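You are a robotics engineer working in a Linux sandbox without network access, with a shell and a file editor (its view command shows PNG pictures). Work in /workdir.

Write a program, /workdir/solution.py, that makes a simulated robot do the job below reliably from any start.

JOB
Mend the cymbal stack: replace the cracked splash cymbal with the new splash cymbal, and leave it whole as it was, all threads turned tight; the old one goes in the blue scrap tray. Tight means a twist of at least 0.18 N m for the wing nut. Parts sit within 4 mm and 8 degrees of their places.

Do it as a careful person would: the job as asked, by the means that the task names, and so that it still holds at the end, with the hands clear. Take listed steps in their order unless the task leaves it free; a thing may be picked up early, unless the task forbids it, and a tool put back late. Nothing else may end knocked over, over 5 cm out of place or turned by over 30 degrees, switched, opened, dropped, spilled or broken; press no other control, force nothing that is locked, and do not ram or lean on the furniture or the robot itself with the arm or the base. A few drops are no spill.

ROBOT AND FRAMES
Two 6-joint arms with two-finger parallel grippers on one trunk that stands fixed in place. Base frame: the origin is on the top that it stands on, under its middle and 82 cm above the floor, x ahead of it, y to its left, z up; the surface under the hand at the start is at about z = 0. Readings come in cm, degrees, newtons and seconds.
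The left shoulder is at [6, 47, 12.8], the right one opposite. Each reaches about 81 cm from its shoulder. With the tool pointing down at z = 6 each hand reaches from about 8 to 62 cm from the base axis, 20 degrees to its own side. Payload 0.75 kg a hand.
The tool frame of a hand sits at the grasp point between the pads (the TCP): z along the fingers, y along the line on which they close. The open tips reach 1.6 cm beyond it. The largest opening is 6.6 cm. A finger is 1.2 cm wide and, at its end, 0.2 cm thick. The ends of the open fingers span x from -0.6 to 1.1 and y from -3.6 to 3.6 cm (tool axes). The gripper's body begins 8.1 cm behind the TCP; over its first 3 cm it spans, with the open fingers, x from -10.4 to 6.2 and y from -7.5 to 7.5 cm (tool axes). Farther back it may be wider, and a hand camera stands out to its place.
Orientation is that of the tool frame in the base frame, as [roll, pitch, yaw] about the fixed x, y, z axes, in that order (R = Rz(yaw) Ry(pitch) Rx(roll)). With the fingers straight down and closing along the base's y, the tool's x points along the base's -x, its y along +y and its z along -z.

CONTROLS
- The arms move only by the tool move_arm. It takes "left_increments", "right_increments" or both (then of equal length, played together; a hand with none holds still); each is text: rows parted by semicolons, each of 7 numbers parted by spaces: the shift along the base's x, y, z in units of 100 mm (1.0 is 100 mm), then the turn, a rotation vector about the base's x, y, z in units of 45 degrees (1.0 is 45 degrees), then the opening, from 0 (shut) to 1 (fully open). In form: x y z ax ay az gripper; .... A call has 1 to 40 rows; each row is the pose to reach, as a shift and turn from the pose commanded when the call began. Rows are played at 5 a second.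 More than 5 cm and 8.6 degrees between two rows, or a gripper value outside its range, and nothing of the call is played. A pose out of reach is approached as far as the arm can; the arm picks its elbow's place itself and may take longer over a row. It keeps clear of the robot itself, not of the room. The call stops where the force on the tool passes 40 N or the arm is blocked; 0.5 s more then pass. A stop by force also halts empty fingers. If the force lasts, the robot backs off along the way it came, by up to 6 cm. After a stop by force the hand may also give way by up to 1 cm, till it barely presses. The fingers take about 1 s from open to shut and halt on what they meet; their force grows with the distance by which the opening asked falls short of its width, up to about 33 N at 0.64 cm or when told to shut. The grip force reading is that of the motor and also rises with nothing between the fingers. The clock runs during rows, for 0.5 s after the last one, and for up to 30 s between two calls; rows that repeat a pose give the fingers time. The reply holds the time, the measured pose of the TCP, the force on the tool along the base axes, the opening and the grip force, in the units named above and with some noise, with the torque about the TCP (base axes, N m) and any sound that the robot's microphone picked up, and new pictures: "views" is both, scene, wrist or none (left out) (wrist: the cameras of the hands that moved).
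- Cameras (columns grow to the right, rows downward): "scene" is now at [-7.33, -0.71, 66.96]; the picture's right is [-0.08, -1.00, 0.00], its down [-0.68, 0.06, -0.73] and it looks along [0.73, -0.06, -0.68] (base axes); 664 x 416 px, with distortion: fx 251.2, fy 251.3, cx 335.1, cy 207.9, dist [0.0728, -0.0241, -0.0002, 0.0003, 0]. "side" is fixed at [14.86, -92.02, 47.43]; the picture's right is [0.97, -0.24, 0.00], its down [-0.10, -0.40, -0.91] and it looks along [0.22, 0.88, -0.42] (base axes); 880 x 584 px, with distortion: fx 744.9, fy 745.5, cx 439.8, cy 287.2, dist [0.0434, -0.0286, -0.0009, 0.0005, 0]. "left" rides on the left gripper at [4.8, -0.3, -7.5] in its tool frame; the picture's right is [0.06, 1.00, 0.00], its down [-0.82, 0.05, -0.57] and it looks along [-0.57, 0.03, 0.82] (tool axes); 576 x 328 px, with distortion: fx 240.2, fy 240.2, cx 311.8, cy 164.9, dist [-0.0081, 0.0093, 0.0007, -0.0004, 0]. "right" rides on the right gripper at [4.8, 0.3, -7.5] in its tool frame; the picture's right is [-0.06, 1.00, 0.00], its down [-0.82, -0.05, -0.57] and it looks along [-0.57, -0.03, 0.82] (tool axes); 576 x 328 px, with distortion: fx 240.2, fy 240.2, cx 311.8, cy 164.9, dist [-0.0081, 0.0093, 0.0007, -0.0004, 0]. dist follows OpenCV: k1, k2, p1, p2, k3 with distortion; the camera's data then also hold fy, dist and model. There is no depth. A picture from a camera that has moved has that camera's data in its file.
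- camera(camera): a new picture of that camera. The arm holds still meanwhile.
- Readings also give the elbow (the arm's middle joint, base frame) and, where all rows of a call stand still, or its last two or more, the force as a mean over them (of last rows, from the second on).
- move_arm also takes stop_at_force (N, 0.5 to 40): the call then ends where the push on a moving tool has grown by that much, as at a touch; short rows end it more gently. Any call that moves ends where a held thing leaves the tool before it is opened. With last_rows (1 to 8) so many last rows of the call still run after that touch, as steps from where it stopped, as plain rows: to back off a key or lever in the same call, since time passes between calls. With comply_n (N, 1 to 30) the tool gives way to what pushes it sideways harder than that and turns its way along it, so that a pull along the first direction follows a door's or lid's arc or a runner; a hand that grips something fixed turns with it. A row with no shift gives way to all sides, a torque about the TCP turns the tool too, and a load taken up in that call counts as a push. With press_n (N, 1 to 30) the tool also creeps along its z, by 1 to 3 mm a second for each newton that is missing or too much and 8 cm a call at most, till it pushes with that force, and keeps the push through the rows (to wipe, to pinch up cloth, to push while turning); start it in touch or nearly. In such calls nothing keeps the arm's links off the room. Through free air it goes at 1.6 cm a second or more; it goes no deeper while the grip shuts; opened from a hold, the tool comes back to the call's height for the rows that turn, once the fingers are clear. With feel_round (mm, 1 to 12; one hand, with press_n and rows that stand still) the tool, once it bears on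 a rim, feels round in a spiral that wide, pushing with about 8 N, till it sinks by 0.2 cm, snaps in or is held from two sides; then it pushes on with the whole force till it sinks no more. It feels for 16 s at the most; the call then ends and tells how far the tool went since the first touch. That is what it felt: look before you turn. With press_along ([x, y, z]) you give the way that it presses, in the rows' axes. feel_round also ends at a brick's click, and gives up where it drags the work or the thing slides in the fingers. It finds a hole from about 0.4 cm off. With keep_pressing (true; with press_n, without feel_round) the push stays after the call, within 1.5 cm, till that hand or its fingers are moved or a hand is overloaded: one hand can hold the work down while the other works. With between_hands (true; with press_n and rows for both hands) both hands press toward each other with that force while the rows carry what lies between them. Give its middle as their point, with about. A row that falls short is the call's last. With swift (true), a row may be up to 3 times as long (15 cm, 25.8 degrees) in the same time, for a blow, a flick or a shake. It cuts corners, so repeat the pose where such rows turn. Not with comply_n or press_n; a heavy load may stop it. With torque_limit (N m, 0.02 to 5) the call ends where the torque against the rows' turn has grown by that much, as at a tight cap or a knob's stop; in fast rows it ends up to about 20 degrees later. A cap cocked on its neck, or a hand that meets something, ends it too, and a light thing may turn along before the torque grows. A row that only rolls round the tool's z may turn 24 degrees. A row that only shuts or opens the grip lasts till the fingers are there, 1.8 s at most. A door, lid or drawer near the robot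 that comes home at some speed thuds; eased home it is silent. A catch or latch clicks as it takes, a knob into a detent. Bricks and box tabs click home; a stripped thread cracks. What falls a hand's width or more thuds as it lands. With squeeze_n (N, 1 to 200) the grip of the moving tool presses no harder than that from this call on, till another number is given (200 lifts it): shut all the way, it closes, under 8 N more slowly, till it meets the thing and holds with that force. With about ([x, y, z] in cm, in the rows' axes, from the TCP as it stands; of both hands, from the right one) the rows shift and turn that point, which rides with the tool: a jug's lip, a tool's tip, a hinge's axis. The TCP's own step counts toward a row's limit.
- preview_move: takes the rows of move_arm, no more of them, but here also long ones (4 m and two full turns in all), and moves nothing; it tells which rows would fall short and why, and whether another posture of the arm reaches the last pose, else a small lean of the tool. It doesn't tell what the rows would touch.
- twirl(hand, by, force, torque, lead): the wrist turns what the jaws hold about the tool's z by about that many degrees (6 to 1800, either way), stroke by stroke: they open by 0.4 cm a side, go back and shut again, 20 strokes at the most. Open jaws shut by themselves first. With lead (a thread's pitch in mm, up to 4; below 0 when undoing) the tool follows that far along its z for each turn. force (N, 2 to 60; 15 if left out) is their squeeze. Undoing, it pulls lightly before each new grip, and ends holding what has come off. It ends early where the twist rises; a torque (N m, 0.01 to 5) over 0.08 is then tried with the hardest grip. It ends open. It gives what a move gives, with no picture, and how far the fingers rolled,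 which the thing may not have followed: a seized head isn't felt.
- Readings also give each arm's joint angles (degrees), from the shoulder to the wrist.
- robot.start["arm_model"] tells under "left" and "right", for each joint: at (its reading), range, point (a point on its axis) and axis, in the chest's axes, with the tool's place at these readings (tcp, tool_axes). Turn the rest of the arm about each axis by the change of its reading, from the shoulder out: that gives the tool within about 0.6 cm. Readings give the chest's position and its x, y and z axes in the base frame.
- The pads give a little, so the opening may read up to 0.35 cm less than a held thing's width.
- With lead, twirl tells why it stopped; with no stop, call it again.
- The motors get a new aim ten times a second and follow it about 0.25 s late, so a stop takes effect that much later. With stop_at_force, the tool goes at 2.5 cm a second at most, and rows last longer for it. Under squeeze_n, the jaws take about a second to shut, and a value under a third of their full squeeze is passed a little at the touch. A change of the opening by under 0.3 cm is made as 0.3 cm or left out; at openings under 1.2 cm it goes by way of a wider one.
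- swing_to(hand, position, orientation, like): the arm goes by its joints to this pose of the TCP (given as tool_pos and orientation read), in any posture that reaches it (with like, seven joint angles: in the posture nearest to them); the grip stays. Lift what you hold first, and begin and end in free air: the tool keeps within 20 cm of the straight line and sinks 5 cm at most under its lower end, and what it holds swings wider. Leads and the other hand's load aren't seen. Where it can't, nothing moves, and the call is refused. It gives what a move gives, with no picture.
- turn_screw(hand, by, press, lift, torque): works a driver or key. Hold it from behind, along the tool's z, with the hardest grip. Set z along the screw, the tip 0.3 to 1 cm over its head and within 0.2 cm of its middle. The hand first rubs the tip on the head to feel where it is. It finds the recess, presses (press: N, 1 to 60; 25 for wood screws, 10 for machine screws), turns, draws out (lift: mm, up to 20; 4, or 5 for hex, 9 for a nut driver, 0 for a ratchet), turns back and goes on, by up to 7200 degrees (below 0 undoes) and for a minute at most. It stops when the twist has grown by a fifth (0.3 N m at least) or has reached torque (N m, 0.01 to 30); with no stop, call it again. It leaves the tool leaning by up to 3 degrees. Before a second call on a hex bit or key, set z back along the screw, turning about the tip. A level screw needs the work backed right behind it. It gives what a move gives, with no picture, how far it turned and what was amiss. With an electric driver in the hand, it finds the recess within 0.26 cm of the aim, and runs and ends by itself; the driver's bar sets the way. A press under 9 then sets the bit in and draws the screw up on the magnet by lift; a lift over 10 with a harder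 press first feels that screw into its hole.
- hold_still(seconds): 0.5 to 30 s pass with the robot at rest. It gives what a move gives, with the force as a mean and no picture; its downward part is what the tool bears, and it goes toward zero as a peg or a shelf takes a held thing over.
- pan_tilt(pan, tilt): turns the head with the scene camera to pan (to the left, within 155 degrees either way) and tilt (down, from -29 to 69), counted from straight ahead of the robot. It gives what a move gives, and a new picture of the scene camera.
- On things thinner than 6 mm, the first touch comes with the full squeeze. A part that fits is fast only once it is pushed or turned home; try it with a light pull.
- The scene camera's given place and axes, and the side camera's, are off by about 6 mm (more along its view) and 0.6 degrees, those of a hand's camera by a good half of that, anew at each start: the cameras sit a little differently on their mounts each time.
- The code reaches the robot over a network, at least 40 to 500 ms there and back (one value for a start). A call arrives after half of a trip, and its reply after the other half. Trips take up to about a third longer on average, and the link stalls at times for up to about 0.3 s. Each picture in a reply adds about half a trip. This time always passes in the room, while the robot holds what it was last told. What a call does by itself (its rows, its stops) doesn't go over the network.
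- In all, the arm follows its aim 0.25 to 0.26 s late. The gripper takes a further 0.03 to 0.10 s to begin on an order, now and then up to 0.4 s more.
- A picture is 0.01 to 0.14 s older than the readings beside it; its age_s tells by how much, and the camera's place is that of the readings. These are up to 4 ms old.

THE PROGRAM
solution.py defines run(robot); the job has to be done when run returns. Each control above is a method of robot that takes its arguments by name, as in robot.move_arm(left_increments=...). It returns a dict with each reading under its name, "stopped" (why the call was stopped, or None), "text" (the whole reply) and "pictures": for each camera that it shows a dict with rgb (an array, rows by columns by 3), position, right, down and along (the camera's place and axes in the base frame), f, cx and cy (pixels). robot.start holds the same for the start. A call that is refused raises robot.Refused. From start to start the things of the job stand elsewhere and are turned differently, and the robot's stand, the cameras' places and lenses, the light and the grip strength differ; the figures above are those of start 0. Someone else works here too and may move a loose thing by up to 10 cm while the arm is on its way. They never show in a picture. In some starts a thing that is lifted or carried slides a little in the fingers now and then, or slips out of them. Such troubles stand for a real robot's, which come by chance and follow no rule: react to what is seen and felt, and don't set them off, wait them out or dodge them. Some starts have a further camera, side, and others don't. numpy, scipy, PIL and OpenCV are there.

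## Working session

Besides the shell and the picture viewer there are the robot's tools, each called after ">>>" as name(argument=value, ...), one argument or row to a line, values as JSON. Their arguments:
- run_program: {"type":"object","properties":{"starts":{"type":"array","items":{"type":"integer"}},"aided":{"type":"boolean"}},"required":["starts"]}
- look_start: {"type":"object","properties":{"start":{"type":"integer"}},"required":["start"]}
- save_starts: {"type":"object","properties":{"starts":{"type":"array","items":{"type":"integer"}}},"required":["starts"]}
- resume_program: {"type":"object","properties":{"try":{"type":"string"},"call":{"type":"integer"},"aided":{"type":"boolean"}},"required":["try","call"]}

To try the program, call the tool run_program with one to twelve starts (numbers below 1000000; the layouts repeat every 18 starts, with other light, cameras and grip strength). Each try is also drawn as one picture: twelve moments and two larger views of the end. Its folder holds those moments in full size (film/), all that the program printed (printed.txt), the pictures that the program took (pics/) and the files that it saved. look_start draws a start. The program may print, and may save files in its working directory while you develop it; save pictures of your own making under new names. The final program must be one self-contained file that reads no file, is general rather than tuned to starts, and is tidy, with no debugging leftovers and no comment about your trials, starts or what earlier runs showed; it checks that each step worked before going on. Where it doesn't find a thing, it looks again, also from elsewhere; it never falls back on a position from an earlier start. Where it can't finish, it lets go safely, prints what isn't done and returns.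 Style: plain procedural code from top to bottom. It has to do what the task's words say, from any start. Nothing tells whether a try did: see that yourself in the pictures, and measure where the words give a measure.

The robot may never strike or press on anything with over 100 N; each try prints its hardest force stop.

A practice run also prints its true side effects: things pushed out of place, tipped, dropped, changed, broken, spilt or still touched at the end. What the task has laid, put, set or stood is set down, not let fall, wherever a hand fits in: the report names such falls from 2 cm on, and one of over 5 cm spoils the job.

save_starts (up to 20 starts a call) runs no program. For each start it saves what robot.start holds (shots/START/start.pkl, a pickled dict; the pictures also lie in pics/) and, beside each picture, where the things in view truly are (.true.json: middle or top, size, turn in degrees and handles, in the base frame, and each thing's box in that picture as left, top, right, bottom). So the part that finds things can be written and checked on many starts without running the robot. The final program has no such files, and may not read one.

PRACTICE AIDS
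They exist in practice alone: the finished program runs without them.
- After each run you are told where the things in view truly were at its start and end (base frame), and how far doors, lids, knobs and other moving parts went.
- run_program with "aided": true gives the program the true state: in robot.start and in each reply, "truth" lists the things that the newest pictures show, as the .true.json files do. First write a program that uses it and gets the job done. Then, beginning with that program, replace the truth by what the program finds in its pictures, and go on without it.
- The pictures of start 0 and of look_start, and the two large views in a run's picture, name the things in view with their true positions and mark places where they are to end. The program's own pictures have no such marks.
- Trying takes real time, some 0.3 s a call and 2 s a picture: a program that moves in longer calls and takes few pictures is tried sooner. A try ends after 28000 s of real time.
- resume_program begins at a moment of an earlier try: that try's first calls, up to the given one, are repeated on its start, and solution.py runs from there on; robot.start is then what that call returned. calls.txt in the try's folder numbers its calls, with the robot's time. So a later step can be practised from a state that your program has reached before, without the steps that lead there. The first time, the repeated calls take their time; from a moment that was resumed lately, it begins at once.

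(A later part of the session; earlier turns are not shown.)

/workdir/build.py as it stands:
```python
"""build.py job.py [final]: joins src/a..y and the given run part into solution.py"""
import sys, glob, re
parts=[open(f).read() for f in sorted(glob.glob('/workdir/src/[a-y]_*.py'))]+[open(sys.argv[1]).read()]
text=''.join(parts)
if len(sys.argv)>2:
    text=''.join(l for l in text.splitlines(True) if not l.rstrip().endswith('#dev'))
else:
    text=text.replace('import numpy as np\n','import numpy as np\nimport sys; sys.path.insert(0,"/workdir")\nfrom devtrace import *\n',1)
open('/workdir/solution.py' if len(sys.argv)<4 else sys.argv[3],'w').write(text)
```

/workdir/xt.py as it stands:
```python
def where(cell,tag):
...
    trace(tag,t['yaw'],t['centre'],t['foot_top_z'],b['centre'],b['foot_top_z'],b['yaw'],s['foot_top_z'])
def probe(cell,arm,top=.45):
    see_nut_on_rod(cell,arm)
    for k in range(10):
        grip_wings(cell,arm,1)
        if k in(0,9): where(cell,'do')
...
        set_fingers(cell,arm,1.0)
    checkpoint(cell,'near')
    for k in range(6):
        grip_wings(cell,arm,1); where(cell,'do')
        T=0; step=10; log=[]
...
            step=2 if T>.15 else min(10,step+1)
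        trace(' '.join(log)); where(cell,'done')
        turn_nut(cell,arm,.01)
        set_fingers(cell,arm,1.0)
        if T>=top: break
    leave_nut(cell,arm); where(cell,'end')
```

```bash
cd /workdir && wc -l src/*.py xt.py devtrace.py build.py && cat mk tr
```

```text
  126 src/a_head.py
  227 src/b_arm.py
  147 src/c_room.py
  261 src/d_see.py
   84 src/d_see_parts.py
  129 src/e_learn.py
  144 src/f_find.py
  378 src/g_handle.py
   83 src/h_nut.py
   90 src/z_run.py
   23 xt.py
   73 devtrace.py
    9 build.py
 1774 total
#!/bin/bash
cd /workdir; cat xt.py src/z_run.py > /tmp/job.py; python build.py /tmp/job.py && python -c "import ast;ast.parse(open('solution.py').read())" && python -m pyflakes solution.py 2>/dev/null | grep -v "devtrace\|may be undefined"
exit 0
#!/bin/bash
# tr RUN [grep pattern]
f=$(ls -d /workdir/runs/$1*)/trace.txt
grep -E "${2:-STEP|MISSED|LOST|STOP|TEXT|failed|no route}" $f | sed 's/np.float64//g; s/ cymbal//g; s/ splash//g; s/wing //g; s/red //g' | cut -c1-${3:-230}
```

```bash
cd /workdir && cat src/a_head.py src/b_arm.py
```

```text
"""Mend the cymbal stack.

The stack is taken apart from the top (wing nut, bell cymbal, red felt, cracked splash), the
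cracked splash is laid in the scrap tray, and the stack is built up again with the new splash.

Lengths are in cm and angles in degrees. A pose is a 4 x 4 matrix in the base frame. The joints
read a few degrees wrong, so each arm first learns its errors by looking at the cymbals.
"""
from itertools import product
from types import SimpleNamespace

import cv2
import numpy as np
from scipy.spatial import ConvexHull
from scipy.spatial.transform import Rotation

UP = np.array([0.0, 0.0, 1.0])
HANDS = ("left", "right")

# The parts. Places on the board are counted from the foot of the stand's rod, with x away from
# the robot; heights of a part are counted from its lowest point.
MAT_MIDDLE, MAT_SIZE, MAT_TOP = (-2.5, -0.5), (27.6, 73.7), 0.8
TRAY_MIDDLE, TRAY_WIDTH, TRAY_FLOOR, TRAY_TOP = (-2.5, -25.0), 23.4, 1.2, 3.5
NEW_PEG, SPARE_PEG = (1.0, 26.0), (-12.5, 13.0)
ROD_TOP = 13.0
NEW_RIM, SPLASH_RIM, FELT_SEAT, BELL_RIM, NUT_SEAT = 4.24, 6.15, 8.4, 9.13, 11.0
SPLASH = SimpleNamespace(radius=10.0, height=2.2, slope=10.0)
BELL = SimpleNamespace(radius=7.0, height=1.85, slope=12.0)
THREAD_PITCH, THREAD_LENGTH = 0.125, 0.76


class Unfinished(Exception):
    """The job cannot go on."""


class Missed(Exception):
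    """A step did not work and can be tried again."""


# ---------------------------------------------------------------------------------- geometry

def unit(v):
    return np.asarray(v, float) / (np.linalg.norm(v) + 1e-12)


def cross(a, b):
    return np.array([a[1] * b[2] - a[2] * b[1], a[2] * b[0] - a[0] * b[2], a[0] * b[1] - a[1] * b[0]])


def rotation(vector):
    return cv2.Rodrigues(np.radians(np.asarray(vector, float)))[0]


def rotation_vector(matrix):
    return Rotation.from_matrix(matrix[:3, :3]).as_rotvec(degrees=True)


def pose_of(place=(0, 0, 0), axes=np.eye(3)):
    pose = np.eye(4)
    pose[:3, :3], pose[:3, 3] = axes, place
    return pose


def inverse(pose):
    return pose_of(-pose[:3, 3] @ pose[:3, :3], pose[:3, :3].T)


def carry(pose, points):
    return np.asarray(points, float) @ pose[:3, :3].T + pose[:3, 3]


def shifted(pose, shift):
    return pose_of(pose[:3, 3] + shift, pose[:3, :3])


def turning(vector, pivot=(0, 0, 0)):
    axes = rotation(vector)
    return pose_of(pivot - axes @ np.asarray(pivot, float), axes)


def nudge(change, pivot):
    """The motion that turns by change[3:] about the pivot and shifts by change[:3]."""
    return shifted(turning(change[3:], pivot), change[:3])


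def change_of(motion, pivot):
    return np.r_[carry(motion, pivot) - pivot, rotation_vector(motion)]


def difference(goal, pose):
    return np.r_[goal[:3, 3] - pose[:3, 3], rotation_vector(goal[:3, :3] @ pose[:3, :3].T)]


def between(first, last, share):
    return nudge(difference(last, first) * share, first[:3, 3]) @ first


def axes_from(z, x):
    z = unit(z)
    x = unit(x - z * np.dot(x, z))
    return np.column_stack([x, cross(z, x), z])


def heading(azimuth):
    return np.array([np.cos(np.radians(azimuth)), np.sin(np.radians(azimuth)), 0.0])


def azimuth_of(v):
    return np.degrees(np.arctan2(v[1], v[0]))


def angle_between(a, b):
    return np.degrees(np.arctan2(np.linalg.norm(cross(a, b)), np.dot(a, b)))


def angle_about(axis, a, b):
    return np.degrees(np.arctan2(axis @ cross(a, b), a @ b - (a @ axis) * (b @ axis)))


def tool_axes(azimuth, pitch, roll):
    """Fingers toward the azimuth, pitched down; the camera is below at roll 0 and left at 90."""
    z = heading(azimuth) * np.cos(np.radians(pitch)) - UP * np.sin(np.radians(pitch))
    left = heading(azimuth + 90)
    return axes_from(z, cross(left, z) * np.cos(np.radians(roll)) + left * np.sin(np.radians(roll)))


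# -------------------------------------------------------------------------------- the arms

JOINTS = [0, 1, 3, 4, 5, 6]
# Half the band within which friction keeps each joint from following its command.
PLAY = np.array([0.12, 0.58, 0.42, 0.16, 0.16, 0.18])
# How far each joint gives under the weight of a level upper arm, forearm and hand.
GIVE = np.array([[0, 0.9, 0, 0, 0, 0], [0, 0.55, 0.4, 0, 0, 0], [0, 0.15, 0.08, 0.48, 0.25, 0]])
# Likely size of an arm's errors: joint zeros, its foot's shift and lean, the camera's mount.
ERROR_SIZE = np.array([1.2, 1.0, 1.0, 3.0, 2.0, 2.0, 0.7, 0.7, 0.3, 0.4, 0.4, 0.3, 0.3, 0.3, 0.35, 0.35, 0.35])


def chain(arm, angles):
    """The tool's pose at these joint angles, with a point on each joint's axis and the axes."""
    motion, points, axes = np.eye(4), [], []
    for point, axis, angle in zip(arm.points, arm.axes, angles):
        points.append(carry(motion, point))
        axes.append(motion[:3, :3] @ axis)
        motion = motion @ turning(axis * angle, point)
    return motion @ arm.tool, np.array(points), np.array(axes)


def jacobian(arm, angles):
    tool, points, axes = chain(arm, angles)
    return np.vstack([np.radians(np.cross(axes, tool[:3, 3] - points)).T, axes.T])


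def droop(arm, angles):
    tool, points, axes = chain(arm, angles)
    links = np.array([unit(points[2] - points[1]), unit(points[4] - points[2]), tool[:3, 2]])
    return (GIVE * (np.cross(UP, links) @ axes.T)).sum(axis=0)


def footing(arm, errors):
    return nudge(np.r_[errors[6:11], 0], arm.points[0])


def true_tool(arm, angles=None, errors=None):
    angles = arm.angles if angles is None else angles
    errors = arm.errors if errors is None else errors
    return footing(arm, errors) @ chain(arm, angles + errors[:6])[0]


def true_camera(arm, angles, errors):
    return true_tool(arm, angles, errors) @ nudge(errors[11:], arm.mount[:3, 3]) @ arm.mount


def angles_for(arm, pose):
    """The joint readings at which the tool truly has this pose, or None."""
    pose = inverse(footing(arm, arm.errors)) @ pose
    shoulder, elbow, wrist = arm.points[[1, 2, 4]]
    upper, fore, hand = elbow - shoulder, wrist - elbow, arm.tool[:3, 3] - wrist
    reach = pose[:3, 3] - pose[:3, 2] * np.linalg.norm(hand) - shoulder
    bend = (reach @ reach - upper @ upper - fore @ fore) / (2 * np.linalg.norm(upper) * np.linalg.norm(fore))
    if abs(bend) > 1:
        return None
    axes, q = arm.axes, np.zeros(6)
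    q[0] = angle_about(axes[0], cross(axes[1], UP), reach)
    q[2] = np.degrees(np.arccos(bend)) - angle_about(axes[2], upper, fore)
    q[1] = angle_about(axes[1], upper + rotation(axes[2] * q[2]) @ fore, rotation(-axes[0] * q[0]) @ reach)
    rest = chain(arm, q)[0][:3, :3]
    rest = arm.tool[:3, :3] @ rest.T @ pose[:3, :3] @ arm.tool[:3, :3].T
    q[4] = angle_between(hand, rest @ hand)
    q[3] = angle_about(axes[3], rotation(axes[4] * q[4]) @ hand, rest @ hand)
    q[5] = angle_about(axes[5], axes[4], rotation(-axes[4] * q[4]) @ rotation(-axes[3] * q[3]) @ rest @ axes[4])
    for _ in range(2):
        slope = jacobian(arm, q)
        q += np.linalg.solve(slope.T @ slope + 1e-4 * np.eye(6), slope.T @ difference(pose, chain(arm, q)[0]))
    q -= arm.errors[:6]
    return q if (q > arm.limits[:, 0]).all() and (q < arm.limits[:, 1]).all() else None


def set_up_arm(start, name):
    model = start["arm_model"][name]
    chest = pose_of(start["chest position"], axes_from(start["chest axes"][2], np.array(start["chest axes"][0])))
    arm = SimpleNamespace(name=name, side=1 if name == "left" else -1, limits=np.array(model["range"])[JOINTS])
    arm.points = carry(chest, np.array(model["point"])[JOINTS])
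    arm.axes = np.array([chest[:3, :3] @ unit(model["axis"][i]) for i in JOINTS])
    arm.tool = chest @ pose_of(model["tcp"], axes_from(model["tool_axes"][2], np.array(model["tool_axes"][0])))
    at = np.array(model["at"])[JOINTS]
    arm.tool, arm.points, arm.axes = chain(arm, -at)
    arm.mount = inverse(chain(arm, at)[0]) @ given_pose(start["pictures"][name])
    arm.errors, arm.spread, arm.sightings = np.zeros(len(ERROR_SIZE)), np.diag(ERROR_SIZE ** 2), []
    arm.command, arm.in_step = at, False
    arm.opening, arm.held = 1.0, None
    return arm


def take_readings(cell, reply):
    """Keeps a reply's readings; the tool's place refines the coarsely rounded joint angles."""
    cell.reply = reply
    for arm in cell.arms.values():
        angles = np.array(reply[arm.name + "_joint angles"])[JOINTS]
        slope = jacobian(arm, angles)[:3]
        miss = reply[arm.name + "_tool_pos"] - chain(arm, angles)[0][:3, 3]
        arm.angles = angles + slope.T @ np.linalg.solve(slope @ slope.T + 0.1 * np.eye(3), miss)
        arm.width = reply[arm.name + "_gripper_width"]
        arm.force = np.array(reply[arm.name + "_ft_force"])  #dev
        if arm.held and arm.width < arm.held.gripped_width / 2:
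            trace("LOST", arm.held.name, arm.width, carry(true_tool(arm), arm.held.in_hand[:3, 3]))  #dev
            let_go(arm, None)
    return reply


def let_go(arm, pose):
    """Notes that the hand's part now rests at this pose, or somewhere unknown."""
    arm.held.pose, arm.held.last_place = pose, carry(true_tool(arm), arm.held.in_hand[:3, 3])
    arm.held = None


def send_rows(cell, arm, commands, openings, **options):
    """Plays commanded joint angles as rows. Returns why the call was stopped, or None."""
    first, openings = chain(arm, arm.command)[0], np.broadcast_to(openings, len(commands))
    rows, turn = [], np.zeros(3)
    for angles, opening in zip(commands, openings):
        change = difference(chain(arm, angles)[0], first)
        turn = min(change[3:], change[3:] - 360 * unit(change[3:]), key=lambda v: np.linalg.norm(v - turn))
        rows.append(np.r_[change[:3] / 10, turn / 45, opening])
    text = "; ".join(" ".join(f"{value:.5f}" for value in row) for row in rows)
    part = arm.held
    reply = take_readings(cell, cell.robot.move_arm(views="none", **{arm.name + "_increments": text}, **options))
    arm.command, arm.opening = commands[-1], openings[-1]
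    if reply["stopped"] or "press_n" in options or np.abs(arm.command - arm.angles).max() > 6:
        arm.command, arm.in_step = arm.angles - droop(arm, arm.angles), False
    if part and not arm.held:
        raise Missed(f"the {part.name} slipped out of the fingers")
    return reply["stopped"]


def get_in_step(cell, arm):
    """Rows count from the commanded pose, which is unknown after a stop: this sets it anew."""
    position, orientation, angles = (cell.reply[f"{arm.name}_{key}"] for key in ("tool_pos", "orientation", "joint angles"))
    arm.command, arm.in_step = arm.angles, True
    take_readings(cell, cell.robot.swing_to(hand=arm.name, position=position, orientation=orientation, like=angles))


def play(cell, arm, path, opening=None, **options):
    """Leads the joints through a list of angles, each command ahead by the joint's friction band."""
    lead = np.clip(arm.command + droop(arm, arm.angles) - arm.angles, -PLAY, PLAY)
    commands = [arm.command]
    for before, angles in zip([arm.angles] + list(path), path):
        lead = np.clip(lead + 4 * (angles - before), -PLAY, PLAY)
        commands += in_rows(arm, commands[-1], angles - droop(arm, angles) + lead, 4.5, 7.0)
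    commands = commands[1:] + commands[-1:]
    while commands:
        count = 1
        while count < min(40, len(commands)) and angle_turned(arm, arm.command, commands[count]) < 110:
            count += 1
        stopped = send_rows(cell, arm, commands[:count], arm.opening if opening is None else opening, **options)
        if stopped:
            return stopped
        commands = commands[count:]
    return None


def angle_turned(arm, first, last):
    return np.linalg.norm(difference(chain(arm, last)[0], chain(arm, first)[0])[3:])


def in_rows(arm, first, last, step=3.0, turn=6.0):
    """A straight line in joint space, cut into rows."""
    parts = 1 + int(np.abs(last - first).max() / 15)
    poses = [chain(arm, angles)[0] for angles in np.linspace(first, last, parts + 1)]
    steps = np.linalg.norm([difference(b, a).reshape(2, 3) for a, b in zip(poses, poses[1:])], axis=2)
    return list(np.linspace(first, last, 2 + int(parts * (steps / [step, turn]).max()))[1:])


def line_of(arm, poses, step):
    """Joint angles along straight lines from the present pose through these poses."""
    path, before = [], true_tool(arm)
    for pose in poses:
        change = difference(pose, before)
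        count = int(np.ceil(max(np.linalg.norm(change[:3]) / step, np.linalg.norm(change[3:]) / min(5, 4 * step), 1)))
        path += [angles_for(arm, between(before, pose, (k + 1) / count)) for k in range(count)]
        before = pose
    if any(angles is None for angles in path) or np.abs(np.diff([arm.angles] + path, axis=0)).max() > 40:
        raise Missed(f"the {arm.name} arm cannot follow a line that the step needs")
    return path


def glide(cell, arm, *poses, step=1.0, opening=None, **options):
    return play(cell, arm, line_of(arm, poses, step), opening, **options)


def settle(cell, arm, pose, within=(0.08, 0.08, 0.25), point=(0, 0, 0)):
    """Trims the joints until this point of the tool is within these distances of its place.

    The shoulder and the elbow move in jerks, so they are left alone where the others can do it.
    """
    point, allowed = np.asarray(point, float), np.r_[within, 1.2, 1.2, 1.2]
    for attempt in range(12):
        tool = true_tool(arm)
        miss = change_of(pose @ inverse(tool), carry(tool, point)) / allowed
        if np.abs(miss).max() < 1:
            return True
        slope = jacobian(arm, arm.angles)
        slope[:3] += np.cross(np.radians(slope[3:]).T, tool[:3, :3] @ point).T
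        for used in ([1, 0, 0, 1, 1, 1], [1, 0, 1, 1, 1, 1], [1, 1, 0, 1, 1, 1], [1, 1, 1, 1, 1, 1]):
            effect = slope * used / allowed[:, None]
            trim = np.linalg.solve(effect.T @ effect + 0.2 * np.eye(6), effect.T @ miss)
            if np.abs(miss - effect @ trim).max() < 0.65:
                break
        ahead = arm.command + droop(arm, arm.angles) - arm.angles
        slack = np.sign(trim) * np.maximum(0, 0.9 * PLAY - np.sign(trim) * ahead)
        change = np.where(np.abs(trim) > 0.04, slack + 0.75 * trim, 0)
        shares = np.linspace(0, 1, 4 + int(np.abs(change).max()))[1:]
        if send_rows(cell, arm, [arm.command + change * share for share in [*shares, 1]], arm.opening):
            break
    trace("settle failed", miss)  #dev
    return False


def twist_of(arm, angles=None):
    """The last joint's angle, counted clockwise as seen from behind the hand."""
    return (arm.angles if angles is None else angles)[5] * np.sign(arm.axes[5] @ arm.tool[:3, 2])


def roll(cell, arm, angle, step=15.0, rests=1, **options):
    """Turns the last joint alone, clockwise as seen from behind the hand."""
    count = max(1, int(np.ceil(abs(angle) / (step if arm.in_step else min(step, 8)))))
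    turns = np.outer(np.minimum(np.arange(count + rests) + 1, count) / count, np.eye(6)[5] * twist_of(arm, [angle] * 6))
    return send_rows(cell, arm, arm.command + turns, arm.opening, **options)


def set_fingers(cell, arm, opening, rows=2, **options):
    return send_rows(cell, arm, [arm.command] * rows, opening, **options)
```

```bash
cd /workdir && cat src/h_nut.py src/z_run.py xt.py
```

```text
# ------------------------------------------------------------------------------- turning the nut

def nut_arm(cell):
    return min(cell.arms.values(), key=lambda arm: np.linalg.norm(cell.board[:3, 3] - arm.points[0]))


def wing_grip(cell, arm, direction):
    """The upright pose on the wings' ends that leaves the last joint most travel in this direction."""
    azimuth = azimuth_of(cell.nut.pose[:3, 0])
    place = on_board(cell, 0, 0, cell.nut.pose[2, 3] + 2.2)[:3, 3]
    for pose in (pose_of(place, tool_axes(azimuth + turn, 90, 0)) for turn in (0, 180)):
        angles = angles_for(arm, pose)
        if angles is not None and -115 <= twist_of(arm, angles) * direction < 70:
            return pose
    raise Unfinished("the wing nut is out of reach")


def see_nut_on_rod(cell, arm):
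    """Brings the open hand over the nut and measures how high it is and how its wings stand."""
    nut = cell.nut
    travel(cell, arm, backed(wing_grip(cell, arm, 1), 5), 1.0)
    if not see_again(cell, look(cell, arm.name), nut, 0.1, 1.0, [nut.pose] + poses_on_rod(cell, nut)):
        nut.pose = None
    if not on_rod(cell, nut):
        raise Missed("the wing nut is not seen on the rod")


def grip_wings(cell, arm, direction):
    pose = wing_grip(cell, arm, direction)
    roll(cell, arm, twist_of(arm, angles_for(arm, pose)) - twist_of(arm), 20)
    if np.linalg.norm(true_tool(arm)[:3, 3] - pose[:3, 3]) > 0.6:
        glide(cell, arm, pose, step=0.6)
    settle(cell, arm, pose, (0.1, 0.1, 0.25))
    set_fingers(cell, arm, 0.0, squeeze_n=cell.nut.squeeze)
    if not 4.8 < arm.width < 5.5:
        leave_nut(cell, arm)
        raise Missed("the fingers missed the nut's wings")


def turn_nut(cell, arm, angle, step=15.0, **options):
    """Turns the gripped nut, clockwise from above, and keeps track of its pose."""
    before = twist_of(arm)
    stopped = roll(cell, arm, angle, step, **options)
    turned = twist_of(arm) - before
    height = cell.nut.pose[2, 3] - THREAD_PITCH * turned / 360
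    cell.nut.pose = pose_of(on_board(cell, 0, 0, height)[:3, 3], rotation(UP * azimuth_of(true_tool(arm)[:3, 0])))
    trace("turn", turned, height, carry(inverse(cell.board), true_tool(arm)[:3, 3]), arm.width, cell.reply[arm.name + "_ft_torque"], stopped)  #dev
    return stopped


def leave_nut(cell, arm):
    set_fingers(cell, arm, 1.0)
    glide(cell, arm, shifted(true_tool(arm), UP * 5), step=0.7)


def nut_is_free(cell, arm):
    """Pulls lightly at the gripped nut and lowers it again."""
    tool, command = true_tool(arm), arm.command
    glide(cell, arm, shifted(tool, UP * 0.7), step=0.2)
    rise = true_tool(arm)[2, 3] - tool[2, 3]
    trace("pull", rise)  #dev
    send_rows(cell, arm, in_rows(arm, arm.command, command, 0.25) + [command], 0.0)
    return rise > 0.45


def unscrew_nut(cell, arm):
    see_nut_on_rod(cell, arm)
    for stroke in range(40):
        grip_wings(cell, arm, -1)
        turn_nut(cell, arm, -90 - twist_of(arm))
        if cell.nut.pose[2, 3] > NUT_SEAT + THREAD_LENGTH - 0.1 and nut_is_free(cell, arm):
            cell.nut.pose[2, 3] = NUT_SEAT + THREAD_LENGTH
            return leave_nut(cell, arm)
        set_fingers(cell, arm, 1.0)
    leave_nut(cell, arm)
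    raise Missed("the wing nut does not come loose")


def tighten_nut(cell, arm):
    stand_by(cell, other_arm(cell, arm))
    probe(cell, arm)


# --------------------------------------------------------------------------------------- the job

def set_up(cell):
    """Raises the hands out of the head's view, finds the board and learns the arms' errors."""
    cell.arms = {name: set_up_arm(cell.robot.start, name) for name in HANDS}
    set_up_parts(cell)
    take_readings(cell, cell.robot.start)
    for arm in cell.arms.values():
        get_in_step(cell, arm)
        play(cell, arm, in_rows(arm, arm.angles, angles_for(arm, rest_pose(arm))))
    find_board(cell)
    trace("board", cell.board[:3, 3], azimuth_of(cell.board[:3, 0]), cell.head_error[:3, 3], rotation_vector(cell.head_error))  #dev
    for arm in cell.arms.values():
        learn_arm(cell, arm)
        trace("errors", arm.errors)  #dev
        stand_by(cell, arm)


def hand_for(cell, part):
    if part.is_cymbal:
        return cell.arms["right" if part is cell.cracked else "left"]
    return other_arm(cell, nut_arm(cell)) if nut_arm(cell).held else nut_arm(cell)


def take(cell, part):
    """Sees to it that a hand holds the part, with the other hand out of its way."""
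    arm = holder_of(cell, part) or hand_for(cell, part)
    if arm.held not in (None, part):
        hand_over(cell, arm)
    stand_by(cell, other_arm(cell, arm))
    if not arm.held:
        if part is cell.nut and on_rod(cell, part):
            unscrew_nut(cell, arm)
        (pick_cymbal if part.is_cymbal else pick_small)(cell, arm, part)
    return arm


def next_step(cell):
    """Does the next thing that the places of the parts call for. Tells whether the job is done."""
    lost = [part for part in cell.parts if pose_now(cell, part) is None]
    stack = sorted((part for part in cell.parts if on_rod(cell, part)), key=lambda part: part.seat)
    order = [cell.new, cell.felt, cell.bell, cell.nut]
    sound = stack == order[:len(stack)]
    due = order[len(stack)] if sound and len(stack) < len(order) and in_tray(cell, cell.cracked) else None
    spare = [arm for arm in cell.arms.values() if arm.held in (cell.nut, cell.felt) and arm.held is not due]
    trace("STEP", [part.name for part in stack], "lost", [part.name for part in lost], "held", [arm.held and arm.held.name for arm in cell.arms.values()])  #dev
    checkpoint(cell, "step")  #dev
    if lost:
        find_part(cell, lost[0])
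    elif spare:
        park(cell, spare[0])
    elif not sound:
        take(cell, stack[-1])
    elif not in_tray(cell, cell.cracked):
        lay_in_tray(cell, take(cell, cell.cracked))
    elif stack and stack[-1].is_cymbal and lean_of(stack[-1]) > 2.5:
        nudge_level(cell, hand_for(cell, cell.felt), stack[-1])
    elif due:
        put_on_rod(cell, take(cell, due), due.seat + THREAD_LENGTH * (due is cell.nut))
    else:
        tighten_nut(cell, nut_arm(cell))
        return True
    return False


def mend(cell):
    misses = 0
    while misses < 15:
        try:
            if next_step(cell):
                return
        except Missed as trouble:
            print(f"Trying again: {trouble}.")
            trace("MISSED", trouble)  #dev
            misses += 1
    raise Unfinished("too many steps went wrong")


def run(robot):
    robot = Logged(robot)  #dev
    cell = SimpleNamespace(robot=robot)
    try:
        if not resumed(cell):  #dev
            set_up(cell)
        mend(cell)
        for arm in cell.arms.values():
            stand_by(cell, arm)
        print("Done.")
    except (Unfinished, Missed, robot.Refused) as trouble:
        print(f"Not done: {trouble}.")
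def where(cell,tag):
    look(cell,nut_arm(cell).name); t=truth_of('wing nut'); b=truth_of('bell cymbal'); s=truth_of('new splash cymbal')
    trace(tag,t['yaw'],t['centre'],t['foot_top_z'],b['centre'],b['foot_top_z'],b['yaw'],s['foot_top_z'])
def probe(cell,arm,top=.45):
    see_nut_on_rod(cell,arm)
    for k in range(10):
        grip_wings(cell,arm,1)
        if k in(0,9): where(cell,'do')
        if turn_nut(cell,arm,90-twist_of(arm),15,torque_limit=.15): break
        set_fingers(cell,arm,1.0)
    checkpoint(cell,'near')
    for k in range(6):
        grip_wings(cell,arm,1); where(cell,'do')
        T=0; step=10; log=[]
        while twist_of(arm)<88 and T<top:
            roll(cell,arm,step,5,2); T=cell.reply[arm.name+'_ft_torque'][2]
            log.append(f'{twist_of(arm):.0f}:{T:.2f}')
            step=2 if T>.15 else min(10,step+1)
        trace(' '.join(log)); where(cell,'done')
        turn_nut(cell,arm,.01)
        set_fingers(cell,arm,1.0)
        if T>=top: break
    leave_nut(cell,arm); where(cell,'end')
```

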